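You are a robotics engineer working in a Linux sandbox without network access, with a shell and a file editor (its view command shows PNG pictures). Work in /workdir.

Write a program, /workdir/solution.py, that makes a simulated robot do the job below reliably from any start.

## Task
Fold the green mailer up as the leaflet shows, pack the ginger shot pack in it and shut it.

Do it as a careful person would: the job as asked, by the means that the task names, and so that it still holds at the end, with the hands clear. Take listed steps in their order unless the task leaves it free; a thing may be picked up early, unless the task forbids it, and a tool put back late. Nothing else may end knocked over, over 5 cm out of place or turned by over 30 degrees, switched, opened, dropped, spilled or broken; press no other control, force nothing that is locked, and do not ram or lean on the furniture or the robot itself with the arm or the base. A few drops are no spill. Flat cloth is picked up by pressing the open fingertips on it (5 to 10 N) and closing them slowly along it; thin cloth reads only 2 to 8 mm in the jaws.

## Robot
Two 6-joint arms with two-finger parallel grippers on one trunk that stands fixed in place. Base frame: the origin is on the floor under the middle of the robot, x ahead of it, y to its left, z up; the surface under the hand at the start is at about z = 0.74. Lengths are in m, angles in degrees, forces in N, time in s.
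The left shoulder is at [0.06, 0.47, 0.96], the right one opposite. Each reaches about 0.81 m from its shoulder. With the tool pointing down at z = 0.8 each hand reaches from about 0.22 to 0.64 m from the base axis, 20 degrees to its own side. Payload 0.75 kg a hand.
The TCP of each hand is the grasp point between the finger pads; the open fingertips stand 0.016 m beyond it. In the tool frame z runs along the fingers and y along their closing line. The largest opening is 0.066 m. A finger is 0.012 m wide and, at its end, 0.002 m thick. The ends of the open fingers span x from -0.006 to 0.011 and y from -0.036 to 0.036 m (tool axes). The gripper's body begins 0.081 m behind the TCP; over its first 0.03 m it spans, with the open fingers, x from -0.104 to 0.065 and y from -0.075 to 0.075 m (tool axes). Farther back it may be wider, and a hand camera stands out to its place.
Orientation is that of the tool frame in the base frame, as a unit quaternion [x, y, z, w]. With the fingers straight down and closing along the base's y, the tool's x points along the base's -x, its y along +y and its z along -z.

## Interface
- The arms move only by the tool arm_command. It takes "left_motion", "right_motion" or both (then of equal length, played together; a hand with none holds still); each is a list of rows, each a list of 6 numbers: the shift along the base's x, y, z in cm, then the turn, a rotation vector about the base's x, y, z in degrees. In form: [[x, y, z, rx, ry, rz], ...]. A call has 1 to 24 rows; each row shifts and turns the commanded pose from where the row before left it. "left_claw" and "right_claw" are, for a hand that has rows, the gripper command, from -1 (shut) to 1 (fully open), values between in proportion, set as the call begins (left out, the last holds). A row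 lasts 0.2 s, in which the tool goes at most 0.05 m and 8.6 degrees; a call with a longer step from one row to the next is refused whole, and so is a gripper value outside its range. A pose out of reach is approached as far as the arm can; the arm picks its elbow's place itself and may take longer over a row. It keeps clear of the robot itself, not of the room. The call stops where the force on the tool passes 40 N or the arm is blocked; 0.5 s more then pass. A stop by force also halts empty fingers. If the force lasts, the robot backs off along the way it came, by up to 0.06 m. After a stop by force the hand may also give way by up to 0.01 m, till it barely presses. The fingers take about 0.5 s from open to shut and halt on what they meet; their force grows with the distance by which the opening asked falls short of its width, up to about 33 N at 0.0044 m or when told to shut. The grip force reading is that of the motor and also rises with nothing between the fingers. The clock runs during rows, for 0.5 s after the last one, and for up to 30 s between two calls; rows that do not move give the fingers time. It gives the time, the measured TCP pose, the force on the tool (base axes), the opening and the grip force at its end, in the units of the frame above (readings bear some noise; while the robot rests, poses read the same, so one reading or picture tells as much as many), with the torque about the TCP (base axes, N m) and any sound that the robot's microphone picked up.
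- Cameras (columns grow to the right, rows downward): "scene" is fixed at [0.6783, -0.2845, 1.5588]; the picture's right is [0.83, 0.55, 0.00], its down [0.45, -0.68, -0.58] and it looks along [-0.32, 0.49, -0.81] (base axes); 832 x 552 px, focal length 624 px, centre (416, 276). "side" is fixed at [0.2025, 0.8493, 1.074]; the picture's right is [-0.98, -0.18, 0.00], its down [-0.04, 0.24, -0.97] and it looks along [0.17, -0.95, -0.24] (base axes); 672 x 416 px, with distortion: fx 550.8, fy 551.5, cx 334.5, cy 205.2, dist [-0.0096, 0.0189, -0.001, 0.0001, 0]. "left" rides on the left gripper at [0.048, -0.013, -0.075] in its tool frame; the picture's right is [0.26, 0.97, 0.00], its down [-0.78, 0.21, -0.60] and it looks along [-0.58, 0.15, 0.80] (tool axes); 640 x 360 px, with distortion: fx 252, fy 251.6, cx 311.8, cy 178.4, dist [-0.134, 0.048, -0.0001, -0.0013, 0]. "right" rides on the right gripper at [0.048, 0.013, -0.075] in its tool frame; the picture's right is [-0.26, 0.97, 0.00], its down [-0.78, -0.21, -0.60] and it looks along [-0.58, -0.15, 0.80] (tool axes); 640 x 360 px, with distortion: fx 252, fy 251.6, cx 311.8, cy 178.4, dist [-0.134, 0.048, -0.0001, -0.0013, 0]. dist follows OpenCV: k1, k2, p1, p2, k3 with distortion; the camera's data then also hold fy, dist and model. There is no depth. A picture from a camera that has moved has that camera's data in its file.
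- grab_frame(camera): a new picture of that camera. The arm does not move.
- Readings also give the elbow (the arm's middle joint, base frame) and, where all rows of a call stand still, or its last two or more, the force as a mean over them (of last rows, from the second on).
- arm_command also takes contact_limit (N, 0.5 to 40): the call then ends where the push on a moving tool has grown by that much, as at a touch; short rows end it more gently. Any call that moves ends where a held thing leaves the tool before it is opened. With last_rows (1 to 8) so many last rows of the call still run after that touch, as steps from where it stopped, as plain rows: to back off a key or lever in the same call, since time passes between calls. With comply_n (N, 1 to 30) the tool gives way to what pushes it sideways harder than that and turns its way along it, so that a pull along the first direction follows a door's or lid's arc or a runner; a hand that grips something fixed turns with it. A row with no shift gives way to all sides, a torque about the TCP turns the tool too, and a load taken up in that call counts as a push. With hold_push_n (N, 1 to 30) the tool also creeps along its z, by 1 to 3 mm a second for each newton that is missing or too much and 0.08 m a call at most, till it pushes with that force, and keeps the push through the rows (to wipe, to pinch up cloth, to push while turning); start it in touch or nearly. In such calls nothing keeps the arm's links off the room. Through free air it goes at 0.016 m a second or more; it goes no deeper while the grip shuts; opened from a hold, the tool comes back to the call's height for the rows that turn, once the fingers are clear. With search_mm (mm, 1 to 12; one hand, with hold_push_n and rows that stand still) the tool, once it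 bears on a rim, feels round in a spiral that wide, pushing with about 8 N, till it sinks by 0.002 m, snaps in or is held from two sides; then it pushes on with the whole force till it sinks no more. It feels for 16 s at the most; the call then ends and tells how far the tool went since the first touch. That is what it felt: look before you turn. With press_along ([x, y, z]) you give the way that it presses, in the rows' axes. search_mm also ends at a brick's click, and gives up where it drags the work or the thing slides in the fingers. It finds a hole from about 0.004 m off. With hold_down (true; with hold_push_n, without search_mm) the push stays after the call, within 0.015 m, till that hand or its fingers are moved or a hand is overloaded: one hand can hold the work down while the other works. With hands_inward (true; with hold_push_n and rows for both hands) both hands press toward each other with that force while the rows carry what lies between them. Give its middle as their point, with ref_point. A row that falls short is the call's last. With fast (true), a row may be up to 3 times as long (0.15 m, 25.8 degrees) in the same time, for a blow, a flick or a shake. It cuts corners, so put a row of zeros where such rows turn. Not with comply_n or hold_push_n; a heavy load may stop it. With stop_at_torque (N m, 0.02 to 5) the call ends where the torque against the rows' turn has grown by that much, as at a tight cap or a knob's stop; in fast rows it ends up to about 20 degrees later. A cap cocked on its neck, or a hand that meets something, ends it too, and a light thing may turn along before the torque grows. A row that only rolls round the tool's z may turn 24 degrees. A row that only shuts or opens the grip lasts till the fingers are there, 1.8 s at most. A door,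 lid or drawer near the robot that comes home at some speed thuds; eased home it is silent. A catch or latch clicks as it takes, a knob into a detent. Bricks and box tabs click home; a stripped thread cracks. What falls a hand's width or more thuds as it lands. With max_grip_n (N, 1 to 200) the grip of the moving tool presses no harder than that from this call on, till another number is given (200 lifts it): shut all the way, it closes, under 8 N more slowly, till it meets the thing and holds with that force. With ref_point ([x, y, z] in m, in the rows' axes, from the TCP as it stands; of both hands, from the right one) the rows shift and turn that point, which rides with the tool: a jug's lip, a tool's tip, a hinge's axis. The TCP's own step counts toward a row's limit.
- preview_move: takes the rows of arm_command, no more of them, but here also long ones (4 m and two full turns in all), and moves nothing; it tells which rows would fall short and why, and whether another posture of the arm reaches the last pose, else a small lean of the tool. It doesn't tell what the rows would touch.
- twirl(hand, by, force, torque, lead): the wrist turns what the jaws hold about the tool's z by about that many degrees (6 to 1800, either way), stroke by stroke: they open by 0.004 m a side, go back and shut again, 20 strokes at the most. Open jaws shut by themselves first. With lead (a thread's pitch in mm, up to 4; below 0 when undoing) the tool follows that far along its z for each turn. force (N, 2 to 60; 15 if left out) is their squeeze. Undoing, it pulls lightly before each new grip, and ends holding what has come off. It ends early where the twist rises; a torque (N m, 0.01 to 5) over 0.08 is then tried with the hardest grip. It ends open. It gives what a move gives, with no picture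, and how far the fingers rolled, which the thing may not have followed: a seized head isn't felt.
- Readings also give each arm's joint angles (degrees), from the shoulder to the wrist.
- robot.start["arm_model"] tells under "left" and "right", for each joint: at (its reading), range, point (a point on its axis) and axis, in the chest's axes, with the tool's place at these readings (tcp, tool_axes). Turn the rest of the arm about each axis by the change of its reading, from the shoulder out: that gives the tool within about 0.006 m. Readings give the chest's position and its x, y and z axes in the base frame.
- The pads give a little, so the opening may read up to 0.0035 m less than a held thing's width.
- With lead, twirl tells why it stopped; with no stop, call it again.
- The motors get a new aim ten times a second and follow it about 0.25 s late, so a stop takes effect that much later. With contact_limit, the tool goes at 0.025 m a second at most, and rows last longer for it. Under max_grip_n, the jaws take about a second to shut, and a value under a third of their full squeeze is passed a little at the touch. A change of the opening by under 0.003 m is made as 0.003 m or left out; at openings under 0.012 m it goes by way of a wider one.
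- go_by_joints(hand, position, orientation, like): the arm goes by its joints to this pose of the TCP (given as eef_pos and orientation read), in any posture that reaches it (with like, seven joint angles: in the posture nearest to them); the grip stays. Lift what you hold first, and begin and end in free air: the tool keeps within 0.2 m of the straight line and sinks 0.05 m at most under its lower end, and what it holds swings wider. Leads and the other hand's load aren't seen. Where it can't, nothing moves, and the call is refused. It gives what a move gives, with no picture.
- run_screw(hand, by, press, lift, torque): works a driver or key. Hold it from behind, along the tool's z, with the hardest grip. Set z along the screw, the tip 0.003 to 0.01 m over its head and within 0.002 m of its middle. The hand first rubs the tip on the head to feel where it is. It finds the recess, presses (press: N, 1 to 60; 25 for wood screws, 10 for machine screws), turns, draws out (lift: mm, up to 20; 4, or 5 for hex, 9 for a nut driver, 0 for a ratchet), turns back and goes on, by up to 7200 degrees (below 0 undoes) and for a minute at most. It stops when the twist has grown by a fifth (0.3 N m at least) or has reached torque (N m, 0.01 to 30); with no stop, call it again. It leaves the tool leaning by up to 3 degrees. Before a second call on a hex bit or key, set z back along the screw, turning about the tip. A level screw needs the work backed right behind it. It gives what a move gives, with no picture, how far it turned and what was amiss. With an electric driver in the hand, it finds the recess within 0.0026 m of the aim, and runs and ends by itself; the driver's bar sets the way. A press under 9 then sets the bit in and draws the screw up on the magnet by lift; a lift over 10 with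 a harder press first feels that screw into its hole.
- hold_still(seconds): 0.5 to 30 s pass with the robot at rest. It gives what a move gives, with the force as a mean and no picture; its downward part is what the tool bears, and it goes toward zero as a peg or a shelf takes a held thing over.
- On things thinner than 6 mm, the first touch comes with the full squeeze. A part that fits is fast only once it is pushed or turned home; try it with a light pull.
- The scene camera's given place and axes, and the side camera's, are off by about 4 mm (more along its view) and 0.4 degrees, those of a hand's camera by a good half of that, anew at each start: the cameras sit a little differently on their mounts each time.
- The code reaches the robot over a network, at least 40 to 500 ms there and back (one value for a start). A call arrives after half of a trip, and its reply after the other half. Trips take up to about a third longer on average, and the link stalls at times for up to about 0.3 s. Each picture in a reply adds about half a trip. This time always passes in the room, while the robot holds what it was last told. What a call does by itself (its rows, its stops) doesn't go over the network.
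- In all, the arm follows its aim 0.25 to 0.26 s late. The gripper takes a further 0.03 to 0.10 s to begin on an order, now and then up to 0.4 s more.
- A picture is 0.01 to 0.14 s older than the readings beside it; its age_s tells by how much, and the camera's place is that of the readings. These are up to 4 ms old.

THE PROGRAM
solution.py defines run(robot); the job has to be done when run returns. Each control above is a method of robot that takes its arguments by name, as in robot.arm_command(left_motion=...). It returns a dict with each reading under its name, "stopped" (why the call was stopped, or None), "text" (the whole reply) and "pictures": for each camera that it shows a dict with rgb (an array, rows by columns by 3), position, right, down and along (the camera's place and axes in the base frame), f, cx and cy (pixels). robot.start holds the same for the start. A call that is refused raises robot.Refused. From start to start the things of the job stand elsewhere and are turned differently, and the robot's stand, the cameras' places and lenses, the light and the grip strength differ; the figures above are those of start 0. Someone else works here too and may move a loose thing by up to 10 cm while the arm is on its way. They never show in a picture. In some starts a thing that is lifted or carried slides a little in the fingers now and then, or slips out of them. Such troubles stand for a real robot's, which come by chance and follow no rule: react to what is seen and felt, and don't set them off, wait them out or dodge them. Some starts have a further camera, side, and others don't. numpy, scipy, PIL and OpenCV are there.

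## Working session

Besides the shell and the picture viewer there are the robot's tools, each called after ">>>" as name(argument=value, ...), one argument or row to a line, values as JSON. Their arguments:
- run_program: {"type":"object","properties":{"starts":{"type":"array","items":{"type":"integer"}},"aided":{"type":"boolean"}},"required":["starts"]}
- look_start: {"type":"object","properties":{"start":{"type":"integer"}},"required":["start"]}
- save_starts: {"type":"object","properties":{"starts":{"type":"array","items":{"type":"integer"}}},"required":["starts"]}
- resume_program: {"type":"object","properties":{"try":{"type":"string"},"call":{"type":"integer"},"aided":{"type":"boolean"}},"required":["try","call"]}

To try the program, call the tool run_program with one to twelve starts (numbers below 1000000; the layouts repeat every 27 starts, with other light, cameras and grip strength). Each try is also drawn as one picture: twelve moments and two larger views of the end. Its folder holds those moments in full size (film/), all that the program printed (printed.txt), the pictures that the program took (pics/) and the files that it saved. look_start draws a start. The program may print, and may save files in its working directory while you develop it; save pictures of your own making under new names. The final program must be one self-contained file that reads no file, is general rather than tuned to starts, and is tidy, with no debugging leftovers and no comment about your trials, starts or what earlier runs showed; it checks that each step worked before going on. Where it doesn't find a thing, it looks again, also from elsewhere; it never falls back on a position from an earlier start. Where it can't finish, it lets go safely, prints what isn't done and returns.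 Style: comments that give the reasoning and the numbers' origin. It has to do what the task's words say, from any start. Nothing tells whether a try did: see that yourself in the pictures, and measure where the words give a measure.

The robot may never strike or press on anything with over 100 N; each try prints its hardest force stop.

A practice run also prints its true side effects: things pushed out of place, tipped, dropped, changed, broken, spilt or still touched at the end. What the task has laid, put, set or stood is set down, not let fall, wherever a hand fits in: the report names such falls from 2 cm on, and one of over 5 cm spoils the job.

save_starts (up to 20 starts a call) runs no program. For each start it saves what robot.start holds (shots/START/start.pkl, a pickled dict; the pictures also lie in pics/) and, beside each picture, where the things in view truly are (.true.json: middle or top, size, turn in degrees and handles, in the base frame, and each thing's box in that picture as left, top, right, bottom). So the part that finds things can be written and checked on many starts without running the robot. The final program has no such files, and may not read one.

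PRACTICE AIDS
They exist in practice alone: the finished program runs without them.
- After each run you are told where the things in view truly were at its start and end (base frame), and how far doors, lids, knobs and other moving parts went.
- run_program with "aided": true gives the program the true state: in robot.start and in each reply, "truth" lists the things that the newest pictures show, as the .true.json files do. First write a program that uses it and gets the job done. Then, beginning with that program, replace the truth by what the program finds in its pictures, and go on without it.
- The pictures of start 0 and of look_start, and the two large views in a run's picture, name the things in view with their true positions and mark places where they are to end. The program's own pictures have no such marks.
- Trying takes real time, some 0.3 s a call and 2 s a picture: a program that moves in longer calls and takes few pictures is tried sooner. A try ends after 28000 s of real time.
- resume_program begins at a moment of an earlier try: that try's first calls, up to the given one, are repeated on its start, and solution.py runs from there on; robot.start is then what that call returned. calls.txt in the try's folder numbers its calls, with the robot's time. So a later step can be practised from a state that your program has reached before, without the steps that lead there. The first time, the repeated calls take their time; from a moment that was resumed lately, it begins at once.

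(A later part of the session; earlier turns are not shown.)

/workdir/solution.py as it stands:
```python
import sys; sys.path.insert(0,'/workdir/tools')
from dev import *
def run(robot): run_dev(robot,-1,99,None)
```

```bash
cd /workdir; ls; wc -l src/*; cat tools/build.sh; cat tools/sol.sh; ls runs | tail -15
```

```text
calib.pkl
pics
runs
shots
solution.py
src
start0
tools
view
   199 src/p1_geometry.py
   203 src/p2_arm.py
   340 src/p3_vision.py
   196 src/p4_worker.py
   302 src/p5_setup.py
   615 src/p6_folds.py
   119 src/p7_job.py
  1974 total
#!/bin/bash
cat /workdir/src/p[0-9]*.py > /workdir/tools/main.py
#!/bin/bash
# sol.sh first last [run]  : dev solution; with run, resumes from that run's state_<first>.pkl
/workdir/tools/build.sh
st="None"; [ -n "$3" ] && d=$(ls -d /workdir/runs/$3* | tail -1) && st="'$d/state_$1.pkl'" && echo $d $(grep "^== $1 " $d/log.txt)
cat > /workdir/solution.py <<F
import sys; sys.path.insert(0,'/workdir/tools')
from dev import *
def run(robot): run_dev(robot,$1,$2,$st)
F
083_start252
083_start258
083_start268
084_start297
084_start298
084_start299
084_start301
084_start302
084_start303
084_start304
084_start305
084_start309
084_start310
084_start316
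084_start322
```

```bash
cd /workdir; cat src/p7_job.py
```

```text
# ---------------------------------------------------------------- the job

# A stage: what it is called, the mailer's place for it, the step, whether it is done, and the folds it changes.
Stage = namedtuple("Stage", "what place step done folds")


class Job(Folder):
    """Runs the folds in the leaflet's order, each until it is seen to be done."""

    def back_off(self):
        """Take both hands out the way they went in, the last to move first; a carried pack goes back to its place."""
        for hand in sorted(SIDE, key=lambda hand: hand != self.last_moved):
            arm = self.arms[hand]
            trail, arm.trail = arm.trail, []
            if trail:
                # The last move may have been stopped or blocked on its way.
                postures, opening = trail[-1]
                trail[-1] = postures[:1 + np.argmin(norm(np.array(postures) - arm.q, axis=1))], opening
            for postures, opening in trail[::-1]:
                with suppress(Trouble):
                    if opening > arm.claw:
                        self.grip(hand, opening)
                    self.play({hand: [(q, NO_FORCE) for q in postures[::-1]]}, still=0, touching=True)
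            with suppress(Trouble):
                self.grip(hand, max(arm.claw, min(arm.opening + 10, FULL)), max_grip_n=200)
                # From above the lid, the way out stays above it.
                _, y, z = self.where(hand)
                up = max((205 if z > 160 else 90) - z, 0)
                self.move(hand, self.now(hand, UP * up), self.now(hand, (0, max(190 - y, 0), up)))

    def stand_by(self):
        """Both hands go to their posts and look; if the mailer is not seen, they look again from higher up."""
        self.leave(LEFT, RIGHT)
        try:
            self.look(shift=8)
        except Trouble:
            self.move_together({hand: [self.now(hand, (-30, 20, 70))] for hand in SIDE})
            self.look(shift=12)
            self.leave(LEFT, RIGHT)

    def bring(self, place, leeway):
        """Put the pack out of the way, and the mailer at a working place unless it is near enough."""
        for _ in range(7):
            if not self.packed:
                self.find_pack()
            aside = None if self.pack_in_box() else self.parking_place()
            if aside is not None:
                self.park_pack(aside)
            elif norm(self.mailer.pose[:2] - place[:2]) < leeway and abs(self.mailer["base"] - place[2]) < 0.45 * leeway:
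                return
            elif self.mailer["lid"] > 20:       # it hides the front wall, by which the mailer is carried
                return
            elif self.mailer["front"] < 60:
                self.drag_blank(place)
            else:
                self.carry(place)
                self.stand_by()
        raise Trouble("the mailer could not be slid to its place")

    def attempt(self, stage, tries=4):
        leeway = 14
        for _ in range(tries):
            if stage.done():
                return
            try:
                if stage.place is not None:
                    self.bring(stage.place, leeway)
                stage.step()
            except Trouble as trouble:
                print(f"While {stage.what}: {trouble}.")
                self.back_off()
                leeway = 8 if isinstance(trouble, OutOfReach) else 14
                for name in stage.folds:
                    self.expect(name, self.mailer[name], 20)
            self.stand_by()
        if not stage.done():
            raise Trouble(f"{stage.what} did not succeed")

    def stages(self):
        def fold(what, place, step, least, *folds):
            return Stage(what, place, step, lambda: min(self.mailer[name] for name in folds) >= least, folds)

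        def ears(hand):
            return fold(f"folding the {hand} ears", FOR_SIDES, lambda: self.fold_ears(hand), 60,
                        hand + " front ear", hand + " back ear")

        def side(hand, place):
            return Stage(f"locking the {hand} side wall", place, lambda: self.fold_side(hand), lambda: hand in self.locked,
                         (hand + " outer", hand + " top"))

        return [
            Stage("laying the blank out", self.for_walls, lambda: self.calibrate(SECOND_SURVEY),
                  lambda: len(self.calibration.blanks) > 1, ()),
            fold("folding the front wall", self.for_walls, self.fold_front, 72, "front"),
            fold("raising the back wall", self.for_walls, self.start_back, 25, "back"),
            fold("folding the back wall", self.for_walls, self.fold_back, 74, "back"),
            ears(LEFT),
            ears(RIGHT),
            side(RIGHT, FOR_SIDES),
            side(LEFT, FOR_LID),
            Stage("putting the pack in", FOR_LID, self.put_pack_in, lambda: self.packed, ()),
            fold("folding the left wing", FOR_LID, self.fold_left_wing, 85, "left wing"),
            fold("folding the right wing and the tuck flap", FOR_LID, self.fold_right_wing, 45, "tuck", "right wing"),
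            fold("shutting the lid", FOR_LID, self.shut_lid, 70, "lid"),
            fold("pressing the lid home", None, self.press_lid_again, 86, "lid"),
        ]


def run(robot):
    job = Job(robot)
    try:
        job.get_ready()
        for stage in job.stages():
            job.attempt(stage)
        print("The mailer is folded, packed and shut.")
    except (Trouble, robot.Refused) as trouble:
        job.back_off()
        left = [stage.what for stage in job.stages() if not stage.done()]
        print(f"Stopped: {trouble}. Not done: {', '.join(left)}.")
```

```bash
cd /workdir; cat src/p1_geometry.py src/p2_arm.py
```

```text
"""Fold a roll-end mailer from its flat blank, put the ginger shot pack in it and shut it.

Lengths are in mm, angles in degrees (joint angles in radians), forces in N.

The mailer is modelled as 17 stiff panels on creases, and that model is fitted to the outline
of the green card in the pictures. The flat blank first serves as a calibration target, since
the fingertips lie up to 2 cm from where the motors read them. Then one hand holds the card
down while the other folds it, in the leaflet's order. Every fold is looked at afterwards and
is made again if it did not take.

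Folds are written in the mailer's frame: X towards the lid, Y to its left, z up from the table.
They are written for the left hand and mirrored for the right, so Y points to the hand's side.
"""
from collections import namedtuple
from contextlib import suppress

import cv2
import numpy as np
from numpy.linalg import norm
from scipy.ndimage import map_coordinates
from scipy.optimize import least_squares
from scipy.spatial import cKDTree

LEFT, RIGHT = "left", "right"
SIDE = {LEFT: 1, RIGHT: -1}
OTHER = {LEFT: RIGHT, RIGHT: LEFT}
TABLE = 740.0
UP = np.array([0.0, 0.0, 1.0])
DOWN = np.diag([-1.0, 1.0, -1.0])
rad, deg = np.radians, np.degrees


class Trouble(Exception):
    """A step cannot be finished as planned."""


class OutOfReach(Trouble):
    """No posture of the arm reaches a pose."""


# ---------------------------------------------------------------- rotations

def vec(*values):
    return np.array(values, float)


def expm(rotation_vector):
    return cv2.Rodrigues(np.asarray(rotation_vector, float))[0]


def logm(R):
    v = vec(R[2, 1] - R[1, 2], R[0, 2] - R[2, 0], R[1, 0] - R[0, 1]) / 2
    cosine = (np.trace(R) - 1) / 2
    if cosine < -0.99:
        return cv2.Rodrigues(R)[0][:, 0]
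    return v * np.arctan2(norm(v), cosine) / max(norm(v), 1e-12)


def from_quaternion(q):
    v = np.asarray(q[:3], float)
    return expm(v / max(norm(v), 1e-12) * 2 * np.arctan2(norm(v), q[3]))


def nearest_rotation(M):
    u, _, v = np.linalg.svd(M)
    return u @ v


def yaw(angle):
    return expm(UP * rad(angle))


def heading(angle):
    return vec(np.cos(rad(angle)), np.sin(rad(angle)), 0)


def wrap(angle, period=360):
    return (angle + period / 2) % period - period / 2


def tool(lean_x, lean_y, x_heading):
    """Fingers down, the wrist leaning towards +X and +Y, the tool's x along the heading."""
    return expm(rad([-lean_y, lean_x, 0])) @ yaw(x_heading - 180) @ DOWN


def lookup(key, table):
    """Interpolate the other columns of a table by its first."""
    columns = np.array(table, float).T
    return [np.interp(key, columns[0], column) for column in columns[1:]]


# ---------------------------------------------------------------- the mailer

Panel = namedtuple("Panel", "parent pivot axis outline")
CARD = 2.9          # thickness; the creases lie in the middle of it
WALL_X = 52.5       # the creases of the front and back walls
PACK_SIZE = vec(125, 54, 36)


def blank_panels():
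    """The blank as measured in close pictures. The base's 'crease' is its turn on the table."""
    def symmetric(half):
        return half + [(x, -y) for x, y in half[::-1]]

    panels = {
        "base": Panel(None, (0, 0), UP, symmetric([(52.5, 88.2), (-52.5, 88.2)])),
        "front": Panel("base", (-52.5, 0), vec(0, 1, 0), symmetric(
            [(-52.5, 85), (-100.3, 85), (-100.3, 10.5), (-92.8, 7.5), (-89.8, 0.5)])),
        "back": Panel("base", (52.5, 0), vec(0, -1, 0), symmetric([(100.6, 85), (52.5, 85)])),
        "lid": Panel("back", (100.6, 0), vec(0, -1, 0), symmetric([(202.3, 77.2), (100.6, 77.2)])),
        "tuck": Panel("lid", (202.3, 0), vec(0, -1, 0), symmetric(
            [(244.2, 52), (242.7, 60), (238.3, 66.5), (232, 70.8), (224, 72.4), (202.3, 72.4)])),
    }
    ear = [(98, 85), (96, 108.5), (81.7, 132.6), (59, 132.6), (56, 129), (56, 85)]
    for hand, side in SIDE.items():
        for name, parent, crease, outline in (
                ("back ear", "back", 85, ear),
                ("front ear", "front", 85, [(-x, y) for x, y in ear[::-1]]),
                ("outer", "base", 88.2, [(53.5, 88.2), (53.5, 136.2), (-53.5, 136.2), (-53.5, 88.2)]),
                ("top", hand + " outer", 136.2, [(50.3, 136.2), (49.8, 143.1), (-49.8, 143.1), (-50.3, 136.2)]),
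                ("inner", hand + " top", 143.1, [(49.8, 143.1), (46.3, 187.7), (-46.3, 187.7), (-49.8, 143.1)]),
                ("wing", "lid", 77.2, [(194.7, 77.2), (180.9, 115.4), (146, 115.4), (125.4, 104),
                                       (112.7, 94.6), (105.2, 84.5), (102, 77.2)])):
            outline = [(x, y * side) for x, y in outline[::side]]
            panels[f"{hand} {name}"] = Panel(parent, (0, crease * side), vec(side, 0, 0), outline)
    return panels


def rim(outline, spacing):
    """Points along an anticlockwise outline, corners included, and its direction at each."""
    corners = np.c_[outline, np.full(len(outline), CARD / 2)]
    points, directions = [], []
    for a, b in zip(corners, np.roll(corners, -1, 0)):
        count = int(norm(b - a) / spacing) + 1
        points += list(np.linspace(a, b, count, endpoint=False))
        directions += [(b - a) / norm(b - a)] * count
    return np.array(points), np.array(directions)


def ancestors(name):
    return [name] + ancestors(PANELS[name].parent) if name else []


PANELS = blank_panels()
INDEX = {name: i for i, name in enumerate(PANELS)}
PIVOTS = np.array([(*panel.pivot, CARD / 2) for panel in PANELS.values()])
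AXES = np.array([panel.axis for panel in PANELS.values()])
MOVED_BY = np.array([[crease in ancestors(name) for crease in PANELS] for name in PANELS])
RIMS = [rim(panel.outline, 3) for panel in PANELS.values()]
OWNER = np.concatenate([[i] * len(points) for i, (points, _) in enumerate(RIMS)])


class Mailer:
    """The mailer's place and folds: state holds x, y and one angle for each panel."""

    def __init__(self, state=None):
        self.state = np.zeros(2 + len(PANELS)) if state is None else np.array(state, float)

    def __getitem__(self, name):
        return self.state[2 + INDEX[name]]

    def __setitem__(self, name, angle):
        self.state[2 + INDEX[name]] = angle

    @property
    def pose(self):
        return self.state[:3].copy()

    @property
    def centre(self):
        return vec(*self.state[:2], TABLE)

    @property
    def axes(self):
        return yaw(self["base"])

    def at(self, pose):
        return Mailer([*pose, *self.state[3:]])

    def frames(self):
        R, t = np.empty((len(PANELS), 3, 3)), np.empty((len(PANELS), 3))
        for i, panel in enumerate(PANELS.values()):
            j = INDEX.get(panel.parent)
            R0, t0 = (np.eye(3), self.centre) if j is None else (R[j], t[j])
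            turn = expm(panel.axis * rad(self.state[2 + i]))
            R[i], t[i] = R0 @ turn, t0 + R0 @ (PIVOTS[i] - turn @ PIVOTS[i])
        return R, t

    def faces(self, eye):
        """For each panel, the rim of the face that is turned to the eye."""
        return [points @ R.T + t + R[:, 2] * np.sign(R[:, 2] @ (eye - t)) * CARD / 2
                for (points, _), R, t in zip(RIMS, *self.frames())]

    def points(self):
        """Points spread over all panels."""
        return np.vstack([face.mean(0) + (face[::4] - face.mean(0)) * scale
                          for face in self.faces(self.centre + UP * 500) for scale in (0.95, 0.55)])


# ---------------------------------------------------------------- the arms

# The gripper in tool axes: the middle of the shut fingertips' end, and how fast a finger
# thickens behind it (24 degrees).
TIP = vec(3, 0, 16)
TAPER = 0.44
FULL = 66
# The corners of its body's underside: the rail of the jaws, the camera before it, the motor behind it.
BODY = np.array([(x, y, z) for xs, half, z in (((-40, -5, 30), 77, -68), ((63,), 25, -72), ((-115, -80), 25, -95))
                 for x in xs for y in np.linspace(-half, half, 5)])


def tip_corners(opening=0, finger=0):
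    """The corners of the fingertips' ends: of both fingers, or of the one on the +y or -y side."""
    half = opening / 2
    ys = (finger * half, finger * (half + 2.5)) if finger else (-half - 2.5, half + 2.5)
    return np.array([[x, y, 16] for x in (-1.5, 7.5) for y in ys])


def leading(R, direction, corners):
    """The corner, or the middle of the corners, that leads in a direction."""
    ahead = corners @ R.T @ direction
    return corners[ahead > ahead.max() - 0.3].mean(0)


class Arm:
    """An arm's kinematics, where its hand truly is, and what to command to get it there.

    Two errors are kept apart. The hand is not where the motors read it: calibration holds
    offsets of the joints, of the camera on its mount and of the arm's base. And the readings
    trail the command by sag and friction: a Kalman filter learns that from every free move.
    """

    JOINTS = [0, 1, 3, 4, 5, 6]                       # the third of the seven readings is fixed
    STIFFNESS = vec(160, 290, 290, 90, 140, 40) * 1e3   # N mm per radian, measured by pressing
    GEAR_LOSS = vec(0.2, 0.65, 0.25, 0.2, 0.2, 0.2)     # friction as a share of a joint's load
    MASSES = vec(0, 0.8, 0.35, 0.4, 0.15, 0.65)
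    BASE_PIVOT = vec(350, 0, 800)
    # How large calibration's parts may be: joints, mount (shift, turn), base (shift, turn).
    SPREAD = np.repeat([0.05, 0.05, 3, 0.005, 10, 0.02], 3)

    def __init__(self, start, hand):
        model = start["arm_model"][hand]
        chest, axes = np.array(start["chest position"]), np.array(start["chest axes"]).T
        self.hand = hand
        self.q0 = rad(np.array(model["at"])[self.JOINTS])
        self.limits = rad(np.array(model["range"])[self.JOINTS])
        self.points = (np.array(model["point"])[self.JOINTS] @ axes.T + chest) * 1000
        self.axes = np.array(model["axis"])[self.JOINTS] @ axes.T
        self.axes /= norm(self.axes, axis=1)[:, None]
        self.p0 = (axes @ model["tcp"] + chest) * 1000
        self.R0 = nearest_rotation(axes @ np.array(model["tool_axes"]).T)
        self.calibration = np.zeros(18)
        self.claw = FULL        # the opening last asked for
        self.trail = []         # the postures and openings since the hand was last clear of the work
        # Filter state: where the robot's commanded pose lies from our running sum of the rows (6),
        # and for each joint its sag per N m, its friction band and a slowly drifting rest.
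        self.x = np.r_[np.zeros(6), rad([0, .2, .1, .9, .6, .6]), rad([.12, .27, .2, .12, .2, .2]), np.zeros(6)]
        self.P = np.diag(np.r_[np.zeros(6), rad([.001, .05, .15, .5, .5, .5]),
                               rad([.03, .15, .1, .05, .08, .08]), rad([.05] * 6)] ** 2)
        self.read(start)
        self.restart()

    def chain(self, q):
        """The TCP's position and axes, and a point on each joint's axis with that axis."""
        R, t = np.eye(3), np.zeros(3)
        points, axes = np.empty((6, 3)), np.empty((6, 3))
        for i in range(6):
            points[i], axes[i] = R @ self.points[i] + t, R @ self.axes[i]
            R = R @ expm(self.axes[i] * (q[i] - self.q0[i]))
            t = points[i] - R @ self.points[i]
        return R @ self.p0 + t, R @ self.R0, points, axes

    def fk(self, q):
        return self.chain(q)[:2]

    def jacobian(self, q):
        p, R, points, axes = self.chain(q)
        return p, R, np.vstack([np.cross(axes, p - points).T, axes.T])

    def true(self, q, calibration=None):
        c = self.calibration if calibration is None else calibration
        p, R = self.fk(q + c[:6])
        base = expm(c[15:])
        return base @ (p - self.BASE_PIVOT) + self.BASE_PIVOT + c[12:15], base @ R

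    def camera(self, q, position, axes, calibration=None):
        """Where the hand's camera truly is, from where the robot gives it."""
        c = self.calibration if calibration is None else calibration
        (p0, R0), (p, R) = self.fk(q), self.true(q, c)
        return p + R @ (R0.T @ (position - p0) + c[6:9]), R @ expm(c[9:12]) @ R0.T @ axes

    def fingers(self):
        """The corners of each finger as the motors read it, from three sections traced in its camera."""
        p, R = self.fk(self.q)
        corners = np.array([(x, y, z) for z, xs, thick in ((17, (-3, 9), 4), (-38, (-25, 23), 29), (-56, (-45, 16), 34))
                            for x in xs for y in (self.opening / 2 - 1.5, self.opening / 2 + thick)])
        return [corners * (1, side, 1) @ R.T + p for side in (-1, 1)]

    def solve(self, p, R, seed):
        """The readings, near the seed, at which the hand truly has this pose."""
        c = self.calibration
        base = expm(c[15:])
        p, R = base.T @ (p - c[12:15] - self.BASE_PIVOT) + self.BASE_PIVOT, base.T @ R
        q, weight = seed + c[:6], np.repeat([1, 300], 3)
        for _ in range(30):
            p1, R1, J = self.jacobian(q)
            error, J = np.r_[p - p1, logm(R @ R1.T)] * weight, J * weight[:, None]
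            if np.abs(error).max() < 0.01:
                break
            step = np.linalg.solve(J.T @ J + 10 * np.eye(6), J.T @ error)
            q = q + step * min(1, 0.4 / np.abs(step).max())
        if np.abs(error).max() > 1:
            raise OutOfReach(f"the {self.hand} arm does not reach {p.round()}")
        return q - c[:6]

    def check(self, q):
        """The posture within the joints' ranges. 12 degrees of roll may be missing: that hardly shifts the tips."""
        inside = np.clip(q, self.limits[:, 0] + 0.04, self.limits[:, 1] - 0.04)
        if (np.abs(inside - q) > (0, 0, 0, 0, 0, rad(12))).any():
            raise OutOfReach(f"the {self.hand} arm would run into a joint's stop")
        return inside

    def stretch(self, q):
        points = self.chain(q)[2]
        return norm(points[4] - points[1])

    def posture(self, p, R):
        """The usual posture for a pose, whatever the arm's is now; the roll is put into its range."""
        turn = np.arctan2(*(p - self.points[0])[1::-1]) - np.arctan2(*(self.p0 - self.points[0])[1::-1])
        q = self.q0 + np.r_[turn * self.axes[0, 2], np.zeros(5)]
        R0 = self.true(q)[1]
        lean = np.cross(R0[:, 2], R[:, 2])
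        lean *= np.arctan2(norm(lean), R0[:, 2] @ R[:, 2]) / max(norm(lean), 1e-9)
        q = self.solve(p, expm(lean) @ R0, q)
        q[5] += logm(R @ self.true(q)[1].T) @ self.chain(q)[3][5]
        q = self.solve(p, R, q)
        q[5] = wrap(q[5], 2 * np.pi)
        return self.check(q)

    def read(self, reply):
        """Joint readings come in tenths of a degree, so the TCP's finer reading is merged in."""
        q = rad(np.array(reply[self.hand + "_joint angles"])[self.JOINTS])
        p, R, J = self.jacobian(q)
        weight = np.repeat([10, 1000], 3)
        error = np.r_[np.array(reply[self.hand + "_eef_pos"]) * 1000 - p,
                      logm(from_quaternion(reply[self.hand + "_orientation"]) @ R.T)] * weight
        J = J * weight[:, None]
        self.q = q + np.linalg.solve(J.T @ J + np.eye(6) * 1500 ** 2, J.T @ error)
        self.opening = reply[self.hand + "_width"] * 1000

    def gravity(self, q):
        """The weight's torque on each joint in N m, from rough masses."""
        p, R, points, axes = self.chain(q)
        centres = np.array([points[0], *(points[1:5] + points[2:]) / 2, p + R @ vec(-10, 0, -110)])
        moment = (np.cumsum((self.MASSES[:, None] * centres)[::-1], 0)[::-1]
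                  - np.cumsum(self.MASSES[::-1])[::-1, None] * points)
        return -0.0098 * (moment[:, 1] * axes[:, 0] - moment[:, 0] * axes[:, 1])

    def band(self, q, push=0):
        """How far each joint stays behind its command by friction."""
        return self.x[12:18] + self.GEAR_LOSS * np.abs(self.gravity(q) * 1000 / self.STIFFNESS - push)

    def restart(self):
        """Take the readings as the goal: at the start, and after the robot has stopped a call."""
        self.goal, self.force, self.command = self.q.copy(), np.zeros(3), self.fk(self.q)
        self.sense = np.zeros(6)
        _, R, J = self.jacobian(self.q)
        J[3:] = R.T @ J[3:]
        self.x[:6] = -J @ (self.x[6:12] * self.gravity(self.q) + self.x[18:])
        self.P[:6] = self.P[:, :6] = 0
        self.P[:6, :6] = J @ np.diag(self.band(self.q) ** 2) @ J.T + np.diag(np.repeat([3, 0.01], 3) ** 2)

    def give(self, q, force):
        """The joints are springs, so a force is asked for by aiming this far beyond a posture."""
        return self.jacobian(q)[2][:3].T @ force / self.STIFFNESS

    def astray(self):
        """How far the hand is from its goal, or from where its push has taken it if that met nothing."""
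        give = self.give(self.goal, self.force)
        return min(norm(self.true(self.q)[0] - self.true(self.goal + give * share)[0]) for share in (0, 0.5, 1, 1.5))

    def row(self, q, force):
        """The row that takes the arm on to q, where it is to push with this force."""
        self.sense = np.clip(self.sense + (q - self.goal) / rad(0.12), -1, 1)
        self.goal, self.force = q, force
        push = self.give(q, force)
        p, R = self.fk(q - self.x[6:12] * self.gravity(q) - self.x[18:] + self.sense * self.band(q, push) + push)
        (p0, R0), self.command = self.command, (p - self.x[:3], R @ expm(-self.x[3:6]))
        return np.r_[(self.command[0] - p0) / 10, deg(logm(self.command[1] @ R0.T))]

    def learn(self, travel):
        """Update the filter with where a move through free air has ended."""
        _, R, J = self.jacobian(self.goal)
        J[3:] = R.T @ J[3:]
        H = np.hstack([np.linalg.inv(J), np.diag(self.gravity(self.goal)), -np.diag(self.sense), np.eye(6)])
        self.P[18:, 18:] += np.eye(6) * (rad(0.03) ** 2 + min(travel, 0.6) * rad(0.25) ** 2)
        noise = np.diag((rad(0.05) + self.band(self.goal) * (2.06 - 2 * np.abs(self.sense))) ** 2)
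        gain = self.P @ H.T @ np.linalg.inv(H @ self.P @ H.T + noise)
        self.x = self.x + gain @ (self.q - self.goal)
        self.P = self.P - gain @ H @ self.P
```

```bash
cd /workdir; cat src/p4_worker.py; cat src/p5_setup.py
```

```text
# ---------------------------------------------------------------- moving and looking

Pose = namedtuple("Pose", "p R force")      # of a TCP in the base frame, with the force it exerts
Fit = namedtuple("Fit", "doubt mailer spread")
NO_FORCE = np.zeros(3)


class Worker:
    """Moves the hands relative to the mailer and keeps track of it."""

    REACH = 590     # shoulder to wrist; the links add up to 606

    def __init__(self, robot):
        self.robot = robot
        self.arms = {hand: Arm(robot.start, hand) for hand in SIDE}
        self.calibration = Calibration(self.arms)
        self.mailer = Mailer().at((340, 40, 0))
        self.spread = np.full(len(PANELS) - 1, 0.3)     # how well each crease's angle is known
        self.wood = {}      # its chroma in each camera
        self.views, self.clicks, self.last_moved = [], 0, RIGHT

    def call(self, name, **arguments):
        reply = getattr(self.robot, name)(**arguments)
        self.clicks += str(reply.get("heard", "")).count("click")
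        if name != "grab_frame":
            for arm in self.arms.values():
                arm.read(reply)
        return reply

    def wait(self, seconds):
        self.call("hold_still", seconds=seconds)

    def at(self, hand, point, R, ref=TIP, force=NO_FORCE, frame=None):
        """The pose that puts the tool's point ref at a point of the mailer's (mirrored) frame."""
        frame = frame or self.mailer
        mirror = np.diag([1.0, SIDE[hand], 1.0])
        axes = frame.axes @ mirror
        return Pose(frame.centre + axes @ (np.asarray(point, float) - R @ ref), axes @ R @ mirror, axes @ force)

    def where(self, hand, ref=TIP):
        """Where the tool's point ref has truly got to, in the mailer's (mirrored) frame."""
        mirror = np.diag([1.0, SIDE[hand], 1.0])
        p, R = self.arms[hand].true(self.arms[hand].q)
        return mirror @ self.mailer.axes.T @ (p + R @ mirror @ ref - self.mailer.centre)

    def now(self, hand, shift=NO_FORCE, force=NO_FORCE):
        """The pose last aimed for, shifted and with another force."""
        p, R = self.arms[hand].true(self.arms[hand].goal)
        axes = self.mailer.axes @ np.diag([1.0, SIDE[hand], 1.0])
        return Pose(p + axes @ shift, R, axes @ force)

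    def reaches(self, hand, poses, spare=22):
        """Whether the arm gets to these poses with neither its elbow nor its wrist straight."""
        arm = self.arms[hand]
        try:
            postures = [arm.posture(p, R) for p, R, _ in poses]
        except OutOfReach:
            return False
        return all(arm.stretch(q) < self.REACH - spare and q[4] > rad(16) for q in postures)

    def clears(self, poses, mailer):
        """Whether the gripper's body stays off the card in these poses."""
        card = cKDTree(np.vstack([mailer.points(), *mailer.faces(mailer.centre + UP * 500)]))
        return all(card.query(BODY @ R.T + p)[0].min() > 25 for p, R, _ in poses)

    def move(self, hand, *poses, **options):
        self.move_together({hand: poses}, **options)

    def move_together(self, paths, step=15, turn=5, **options):
        """Straight lines through the poses, in rows of at most step mm, turn degrees and 4 N."""
        last = {hand: Pose(*self.arms[hand].true(self.arms[hand].goal), self.arms[hand].force) for hand in paths}
        joints = {hand: [(self.arms[hand].goal, None)] for hand in paths}
        for targets in zip(*paths.values()):
            changes = [(b.p - a.p, logm(b.R @ a.R.T), b.force - a.force) for a, b in zip(last.values(), targets)]
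            count = max(int(np.ceil(max(norm(p) / step, deg(norm(r)) / turn, norm(f) / 4, 0.5))) for p, r, f in changes)
            for hand, (p, r, f) in zip(paths, changes):
                arm, a = self.arms[hand], last[hand]
                for t in np.arange(1, count + 1) / count:
                    q = arm.check(arm.solve(a.p + p * t, expm(r * t) @ a.R, joints[hand][-1][0]))
                    joints[hand].append((q, a.force + f * t))
            last = dict(zip(paths, targets))
        self.play({hand: path[1:] for hand, path in joints.items()}, **options)

    def swing(self, poses, **options):
        """Go joint by joint through free air: the way to roll a wrist the long way round."""
        goals = {hand: self.arms[hand].posture(pose.p, pose.R) for hand, pose in poses.items()}
        count = 1 + int(max((deg(np.abs(q - self.arms[hand].goal)) / [3, 3, 4, 7, 7, 8]).max()
                            for hand, q in goals.items()))
        self.play({hand: [(q, NO_FORCE) for q in np.linspace(self.arms[hand].goal, goal, count + 1)[1:]]
                   for hand, goal in goals.items()}, **options)

    def play(self, paths, opening=None, still=1, touching=False, carrying=False, **options):
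        """Send joint paths as rows. Only moves that end touching nothing teach the arms' filters."""
        begun = {hand: self.arms[hand].goal for hand in paths}
        self.last_moved = next(iter(paths))
        steps = list(zip(*paths.values()))
        rows = []
        for step in steps + steps[-1:] * still:
            row = np.array([self.arms[hand].row(*target) for hand, target in zip(paths, step)])
            parts = 1 + int(max(norm(row[:, :3], axis=1).max() / 4.9, norm(row[:, 3:], axis=1).max() / 8.5))
            rows += [row / parts] * parts
        for hand, path in paths.items():
            arm = self.arms[hand]
            if opening is not None:
                arm.claw, options[hand + "_claw"] = opening, opening / FULL * 2 - 1
            arm.trail.append(([begun[hand]] + [q for q, _ in path], arm.claw))
        for chunk in np.array_split(np.round(rows, 5), -(-len(rows) // 24)):
            motions = {hand + "_motion": chunk[:, i].tolist() for i, hand in enumerate(paths)}
            stopped = self.call("arm_command", **motions, **options)["stopped"]
            if stopped:
                # A stop takes the push out of both arms, also of the one that holds the work.
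                holding = {hand: (arm.goal, arm.force) for hand, arm in self.arms.items() if hand not in paths}
                for arm in self.arms.values():
                    arm.restart()
                if "left the tool" not in stopped:
                    raise Trouble(stopped)
                if carrying:
                    self.arms[RIGHT].trail = []
                    raise Trouble("the pack has slipped out of the fingers")
                # Card that was only leaning on both fingers has come free: go on from here.
                for hand, (q, force) in holding.items():
                    self.play({hand: [(q, force * share) for share in (0.3, 0.65, 1)]}, touching=True)
                nearest = np.argmin([sum(norm(q - self.arms[hand].q) for hand, (q, _) in zip(paths, step))
                                     for step in steps])
                return self.play({hand: path[nearest:] for hand, path in paths.items()}, None, still, True)
        for hand in paths:
            arm = self.arms[hand]
            # The arm gives about 1.5 mm for each newton, so this is noticed well before a force stop.
            if arm.astray() > 15:
                raise Trouble(f"the {hand} hand has not got to where it was sent")
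            if not touching and not arm.force.any():
                arm.learn(np.abs(arm.goal - begun[hand]).max())
                _, y, z = self.where(hand)
                if z > 170 or y > 150 and z > 55:
                    arm.trail = []

    def grip(self, hand, opening, still=3, **options):
        """Set the fingers and give them time, letting go of any push."""
        self.move(hand, self.now(hand), opening=opening, still=still, touching=True, **options)

    def lean(self, hand, force):
        self.move(hand, self.now(hand, force=vec(*force)), touching=True)

    def post(self, hand, R=None):
        """Where a hand waits beside the mailer: clear of every fold, its camera on the work."""
        p, watching, _ = self.at(hand, (-10, 205, 135), tool(0, 18, 90), frame=self.mailer.at((*self.mailer.pose[:2], 0)))
        R = watching if R is None else R
        return Pose(p + (watching - R) @ TIP, R, NO_FORCE)

    def enter(self, hand, *poses, opening=None):
        """From its post: turn the hand there, then go in."""
        self.swing({hand: self.post(hand, poses[0].R)}, opening=opening)
        self.move(hand, *poses, step=28, turn=7)

    def leave(self, *hands):
        self.move_together({hand: [self.post(hand, self.now(hand).R)] for hand in hands}, step=28)
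        self.swing({hand: self.post(hand) for hand in hands}, opening=FULL)

    def picture(self, name):
        picture = self.call("grab_frame", camera=name)["pictures"][name]
        arm = self.arms.get(name)
        if name not in self.wood:
            self.wood[name] = wood_chroma(picture["rgb"])
        view = View(name, picture, self.wood[name], arm.q if arm else None, arm.fingers() if arm else ())
        view.position, view.axes = self.calibration.camera(view)
        view.slack = Calibration.SLOP * (2 if name in SIDE and self.arms[name].force.any() else 0.7)
        return view

    def expect(self, name, angle, spread):
        self.mailer[name], self.spread[INDEX[name] - 1] = angle, spread

    def look(self, shift=4):
        """Fit the mailer to new pictures; it is expected within about shift mm of where it was.

        If that fits badly, it may have been moved; if that is not it either, any fold may have changed.
        """
        self.views = views = [self.picture(name) for name in (LEFT, RIGHT, "scene")]
        placed = [(view.position, view.axes) for view in views]
        best = Fit(1, self.mailer, self.spread)
        for extent, loose, enough in (((2 * shift, 2 * shift, 0), 0, 0.025), ((130, 130, 45), 0, 0.05), ((30, 30, 10), 15, 0)):
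            for view, place in zip(views, placed):
                view.position, view.axes = place
            spread = np.maximum(self.spread, loose)
            guess = find_mailer(views, self.mailer.at(best.mailer.pose), extent) if extent[0] > 8 else self.mailer
            mailer, covariance = fit(views, guess, np.r_[shift, shift, shift / 2, spread], sweep_creases(views, guess, spread))
            left = np.maximum(2 * np.sqrt(np.diag(covariance))[3:len(mailer.state)], 1.5)
            found = Fit(doubt(views, mailer), mailer, np.minimum(spread, left))
            if found.doubt < best.doubt * 0.6:
                best = found
            if best.doubt < enough:
                break
        if best.doubt > 0.12:
            raise Trouble("the mailer is not seen as it should be")
        self.mailer, self.spread = best.mailer, best.spread


# ---------------------------------------------------------------- getting ready

# The mailer's working places as (x, y, turn), all within reach of both arms. Turned by 35 degrees,
# the left hand gets behind the lid. The ears need room before the trunk, and the right side wall
# needs 260 mm of free table beside the middle. The lid is shut at a nearer place.
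FOR_WALLS, FOR_SIDES, FOR_LID = vec(350, 80, 35), vec(415, 68, 0), vec(355, 2, 1)

# The hand's leans and rolls for the calibration pictures span those of the work.
FIRST_SURVEY = [(0, 15, 90), (22, 22, 150), (0, 15, 250), (-12, 35, 170), (-15, 5, 30)]
SECOND_SURVEY = [(0, 45, 90), (20, 12, 70), (0, 0, 130), (-15, 10, 200), (10, 25, 270), (0, 42, 180), (-10, 22, 10)]

TABLE_AREA = (470, -100), (270, 380)            # where the pack is looked for: middle and half size
HELD = dict(carrying=True, touching=True)       # options of a move with the pack in the hand


def between(a, b, step=(10, 10, 3)):
    """The places on the way from a to b."""
    return np.linspace(a, b, int(np.abs((b - a) / step).max()) + 2)[1:]


class Preparer(Worker):
    """Finds the things, calibrates, and lays blank and pack out for the work."""

    def __init__(self, robot):
        super().__init__(robot)
        self.pack = None                # its x, y and heading
        self.packed = False
        self.for_walls = FOR_WALLS
        self.locked = set()             # the side walls that have been pressed home

    def find_blank(self):
        """Look from both sides with all cameras; if that fails, from further places."""
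        for x, y, half in ((330, 30, 290), (400, 130, 200), (330, -70, 200)):
            frame = Mailer().at((x, y, 0))
            self.swing({hand: self.at(hand, (0, half, 215), tool(0, 15, 90), frame=frame) for hand in SIDE},
                       opening=FULL)
            self.wood = {}
            views = [self.picture(name) for name in (LEFT, RIGHT, "scene")]
            # The blank looks much the same turned by a third, so each sixth of a turn has its own search.
            found = [find_mailer(views, Mailer().at((380, 50, turn)), (200, 330, 30)) for turn in range(-180, 180, 60)]
            self.mailer = max(found, key=lambda mailer: sum(view.votes(mailer) for view in views) @ (1, -2))
            if doubt(views, self.mailer) < 0.25:
                return
        raise Trouble("the mailer is not to be seen")

    def survey_pose(self, hand, R):
        """Hold the hand 10 cm up with the blank in the part of its picture that the fingers leave free."""
        frame = self.mailer.at((max(self.mailer.pose[0], 320), self.mailer.pose[1], 0))
        sight, camera = R @ vec(-0.37, 0, 0.93), R @ vec(45, 0, -91)
        point = vec(30, 50, 0) + sight * (100 + camera[2]) / sight[2] - camera
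        poses = (self.at(hand, point + heading(115) * nearer, R, frame=frame) for nearer in range(0, 181, 30))
        return next((pose for pose in poses if self.reaches(hand, [pose])), None)

    def calibrate(self, leans):
        """Take pictures of the blank with each hand; begin again if it has been moved meanwhile."""
        calibration = self.calibration
        for _ in range(3):
            before, kept = calibration.values(), list(calibration.samples)
            calibration.blanks.append(self.mailer.pose)
            self.swing({hand: self.post(hand) for hand in SIDE}, opening=FULL)
            calibration.add(self.picture("scene"))
            for hand in SIDE:
                for pose in filter(None, (self.survey_pose(hand, tool(*lean)) for lean in leans)):
                    self.swing({hand: pose})
                    calibration.add(self.picture(hand))
                self.swing({hand: self.post(hand)})
                calibration.add(self.picture(hand))
            calibration.solve()
            new = [sample.view.name for sample in calibration.samples if sample.blank == len(calibration.blanks) - 1]
            if min(new.count(hand) for hand in SIDE) >= len(leans) - 1:
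                self.mailer = self.mailer.at(calibration.blanks[-1])
                return self.look()
            calibration.samples = kept
            calibration.adopt(before)
            self.find_blank()
        raise Trouble("the cameras could not be calibrated")

    def find_pack(self):
        """Search the newest pictures; while too little of it shows, turn the right hand's camera round at its post."""
        pack, shown = find_pack(self.views, *TABLE_AREA)
        if 0.1 < shown < 0.4 and self.pack is not None and same_place(pack, self.pack):
            return      # partly hidden, but where it was just now
        for height, x_heading in ((0, 150), (0, 215), (0, 280), (0, 20), (70, 120), (70, 190), (70, 260), (70, 40)):
            if shown > 0.4:
                break
            p, R, _ = self.post(RIGHT, self.at(RIGHT, NO_FORCE, tool(0, 10, x_heading), frame=Mailer()).R)
            self.swing({RIGHT: Pose(p + UP * height, R, NO_FORCE)})
            self.views = self.views + [self.picture(RIGHT), self.picture("scene")]
            self.swing({RIGHT: self.post(RIGHT)})
            pack, shown = find_pack(self.views, *TABLE_AREA)
        if shown < 0.25:
            raise Trouble("the pack is not to be seen")
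        self.pack = pack

    def pack_pose(self, pack, R, height):
        """The right hand over the middle of the pack; R is in the pack's axes."""
        R = yaw(pack[2]) @ R
        return Pose(vec(*pack[:2], TABLE + height) - R @ TIP, R, NO_FORCE)

    def from_shoulder(self, pack):
        """The heading from the pack to the right shoulder, and the pack headed with its nearer end."""
        away = self.arms[RIGHT].points[0, :2] - pack[:2]
        toward = deg(np.arctan2(away[1], away[0]))
        return toward, vec(*pack[:2], toward + wrap(pack[2] - toward, 180))

    def pack_grasp(self, pack, mailer):
        """The most upright way to take the pack across its width: its place, and the hand's axes in it.

        The wrist leans towards the shoulder to reach farther, and the gripper has to clear this mailer.
        """
        toward, pack = self.from_shoulder(pack)
        across = np.sign(toward - pack[2])
        for along, side in ((0, 0), (8, 0), (16, 0), (8, 4), (16, 4), (24, 0), (24, 5), (16, 9), (32, 5), (32, 10)):
            R = tool(along, side * across, 0)
            poses = [self.pack_pose(pack, R, z) for z in (23, 50, 90)]
            if self.reaches(RIGHT, poses[:2], spare=15) and self.clears(poses, mailer):
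                return pack, R
        return None, None

    def pull_pack(self):
        """Draw the pack nearer under the fingertips, by its near end so that it swings into line."""
        toward, pack = self.from_shoulder(self.pack)
        spot = vec(*pack[:2], TABLE + PACK_SIZE[2]) + heading(pack[2]) * 30

        def at(R, nearer, z, push=0):
            lowest = leading(R, -UP, tip_corners())
            return Pose(spot + heading(toward) * nearer + UP * z - R @ lowest, R, (heading(toward) * 0.3 - UP) * push)

        leans = (yaw(toward) @ tool(lean, 0, 0) for lean in (16, 28, 40, 48))
        R = next((R for R in leans if self.reaches(RIGHT, [at(R, 0, 0), at(R, 0, 25)], spare=10)), None)
        if R is None:
            raise Trouble("the pack lies out of reach")
        self.enter(RIGHT, at(R, 50, 90), at(R, 0, 25), opening=0)
        self.move(RIGHT, at(R, 0, 6), at(R, 0, 0, 6), step=4)
        self.move(RIGHT, at(R, 55, 0, 6), step=8)
        self.move(RIGHT, at(R, 55, 20), at(R, 65, 90))

    def grip_pack(self, pack, R):
        """Look from above and grip. If the pack lies otherwise, the hand comes up again and that is noted."""
        nearer = pack + heading(pack[2]) * 35
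        self.enter(RIGHT, self.pack_pose(nearer, R, 130), self.pack_pose(nearer, R, 90), opening=FULL)
        seen, shown = find_pack([self.picture(RIGHT)], pack[:2], (80, 80))
        self.pack = seen if shown > 0.4 else None
        if shown > 0.25 and same_place(seen, pack):
            self.pack = pack = vec(*seen[:2], pack[2] + wrap(seen[2] - pack[2], 180))
            self.move(RIGHT, self.pack_pose(pack, R, 50))
            # Someone may have moved it even now, and then a finger would land on it.
            if same_place(find_pack([self.picture(RIGHT)], pack[:2], (50, 50))[0], pack):
                self.move(RIGHT, self.pack_pose(pack, R, 23), step=8)
                # 10 N holds the pack without denting the carton.
                self.grip(RIGHT, 0, still=8, max_grip_n=10)
                if abs(self.arms[RIGHT].opening - PACK_SIZE[1]) < 6:
                    return True
                self.grip(RIGHT, FULL, max_grip_n=200)
            self.pack = None
        self.move(RIGHT, self.pack_pose(pack, R, 60), self.pack_pose(nearer, R, 130), step=25)
        return False

    def take_pack(self):
        """Gives the hand's axes in the gripped pack's, and how far beyond the fingertips its middle lies along it."""
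        for _ in range(5):
            pack, R = self.pack_grasp(self.pack, self.mailer)
            if pack is None:
                self.pull_pack()
                self.pack = None
            elif self.grip_pack(pack, R):
                p, axes = self.arms[RIGHT].true(self.arms[RIGHT].q)
                return R, (vec(*self.pack[:2], 0) - p - axes @ TIP) @ heading(self.pack[2])
            self.leave(RIGHT)
            self.look()
            if self.pack is None:
                self.find_pack()
        raise Trouble("the pack could not be gripped")

    def work_area(self):
        """Where card and right hand have still to pass lower than the pack is high."""
        def slide(mailer, goal):
            return [mailer.at(pose) for pose in between(mailer.pose, goal, (30, 30, 9))]

        def zone(place, x0, x1, width):
            points = np.array([(x, -y, 0) for x in np.linspace(x0, x1, 15) for y in np.linspace(0, width, 18)])
            return points @ yaw(place[2]).T + vec(*place[:2], 0)

        places, zones = [self.mailer], [zone(FOR_LID, -70, 90, 100)]
        if self.mailer["front"] < 60:
            zones.append(zone(self.for_walls, -160, -100, 70))
        if self.mailer["back"] < 60:
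            places += slide(self.mailer, self.for_walls)
            places.append(Mailer(places[-1].state))
            places[-1]["front"] = places[-1]["back"] = 90
        if self.mailer["right front ear"] < 60:
            zones += [zone(FOR_SIDES, -110, 35, 150), zone(FOR_SIDES, 35, 105, 180)]
        if RIGHT not in self.locked:
            places += slide(places[-1], FOR_SIDES)
            zones.append(zone(FOR_SIDES, -30, 35, 250))
        else:
            places += slide(self.mailer, FOR_LID)
        return cKDTree(np.vstack([place.points() for place in places] + zones)[:, :2])

    def clutter(self):
        """Points of the table that no camera sees bare, or where one sees another thing."""
        cells = np.array([(x, y, TABLE) for x in range(180, 700, 6) for y in range(-420, 200, 6)], float)
        bare, taken = np.zeros(len(cells), bool), np.zeros(len(cells), bool)
        for view in self.views:
            ours = view.cover(self.mailer.faces(view.position)) | view.hull(pack_corners(self.pack))
            ours = cv2.dilate(ours, np.ones((13, 13), np.uint8)) > 0
            other = (((view.card != 0) & ~view.wood) | view.yellow) & ~ours
            taken |= view.sample(cv2.erode(other.astype(np.uint8), np.ones((3, 3), np.uint8)), cells) > 0
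            bare |= view.sample(view.wood | ours, cells) > 0
        return cKDTree(cells[taken | ~bare, :2])

    def parking_place(self):
        """None if the pack may stay; else a near place out of the way with most room round it."""
        outline, work_area = pack_points(15)[::3, :2], self.work_area()
        box = Mailer().at(FOR_LID)
        for name in ("front", "back", "left outer", "right outer", "left top", "right top", "left inner", "right inner"):
            box[name] = 90

        def room(tree, places):
            return vec(*[tree.query(place[:2] + outline @ yaw(place[2])[:2, :2].T)[0].min() for place in places])

        if room(work_area, [self.pack])[0] > 12 and self.pack_grasp(self.pack, box)[0] is not None:
            return None
        places = np.array([(x, y, turn) for x in range(264, 580, 12) for y in range(-300, 0, 12)
                           for turn in range(-225, -45, 15)], float)
        places = places[room(work_area, places) > 22]
        score = np.minimum(room(self.clutter(), places), 55) - 0.06 * norm(places[:, :2] - self.pack[:2], axis=1)
        for place in places[np.argsort(-score)[:300]]:
            poses = [self.pack_pose(place, tool(0, 0, 0), z) for z in (23, 70)]
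            if self.reaches(RIGHT, poses, spare=-5) and self.clears(poses, self.mailer) and self.clears(poses, box):
                return place
        raise Trouble("there is no room to put the pack aside")

    def park_pack(self, place):
        """Carry the pack aside 45 mm over the table: clear of low things, and no great height to fall from."""
        R, _ = self.take_pack()
        self.move(RIGHT, self.pack_pose(self.pack, R, 45), self.pack_pose(self.pack, R, 70), step=9, **HELD)
        self.move(RIGHT, self.pack_pose(place, R, 70), step=20, **HELD)
        self.move(RIGHT, self.pack_pose(place, R, 33), step=10, **HELD)
        self.move(RIGHT, self.pack_pose(place, R, 23)._replace(force=-2 * UP), step=4, **HELD)
        self.release_pack(FULL)
        self.pack = place
        self.move(RIGHT, self.pack_pose(place, R, 50), self.pack_pose(place, R, 130), step=20)
        self.leave(RIGHT)
        self.look()

    def release_pack(self, opening):
        self.arms[RIGHT].trail = []
        self.grip(RIGHT, opening, max_grip_n=200)

    def drag_blank(self, goal, push=18):
        """Slide the blank under two fingertips: they grip the card better than the table does, but creep by a tenth."""
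        start = self.mailer.pose
        whole = vec(*(goal - start)[:2], np.clip(wrap(goal[2] - start[2]), -70, 70)) * 1.1

        def press(hand, spot, lean, pose, z, force=0):
            R = yaw(-pose[2] * SIDE[hand]) @ tool(*heading(110)[:2] * lean, 150)
            return self.at(hand, (*spot, z), R, leading(R, -UP, tip_corners()), -UP * force, self.mailer.at(pose))

        def choose(hand, goal):
            for lean in (5, 16, 28):
                for spot in ((0, 115), (0, 165), (77, 108), (150, 90)):
                    poses = [press(hand, spot, lean, pose, 3) for pose in (start, (start + goal) / 2, goal)]
                    if self.reaches(hand, poses) and min(pose.p[0] for pose in poses) > 255:
                        return spot, lean
            return None

        # Where no pair of spots stays in reach all the way, a part of the way is gone.
        for goal in (start + whole * share for share in (1, 0.6, 0.35)):
            chosen = {hand: choose(hand, goal) for hand in SIDE}
            if all(chosen.values()):
                break
        else:
            raise Trouble("the blank lies out of reach")
        way = [start, *between(start, goal)]

        def both(pose, z, force=0):
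            return {hand: [press(hand, *chosen[hand], pose, z, force)] for hand in SIDE}

        self.swing({hand: poses[0] for hand, poses in both(start, 70).items()}, opening=0)
        self.look()
        if norm(self.mailer.pose - start) < 6:
            self.move_together(both(start, 18))
            self.move_together(both(start, 7), step=6)
            self.move_together(both(start, 3, push), step=3)
            paths = {hand: [press(hand, *chosen[hand], pose, 3, push) for pose in way] for hand in SIDE}
            # The table's friction, about 0.35 of the push, is asked for too.
            self.move_together({hand: [b._replace(force=b.force + (b.p - a.p) / max(norm(b.p - a.p), 2) * push * 0.35)
                                       for a, b in zip(path, path[1:])] for hand, path in paths.items()})
            self.mailer = self.mailer.at(goal)
            self.move_together({hand: both(goal, 13)[hand] + both(goal, 70)[hand] for hand in SIDE})
        self.swing({hand: self.post(hand) for hand in SIDE}, opening=FULL)
        self.look(shift=10)

    def get_ready(self):
        self.find_blank()
        self.calibrate(FIRST_SURVEY)
        self.mailer["base"] = wrap(self.mailer["base"])
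        # The table may end not far before a blank that lies far out, so that stays about as far out.
        self.for_walls = vec(np.clip(self.mailer.pose[0] - 20, FOR_WALLS[0], 380), *FOR_WALLS[1:])
```

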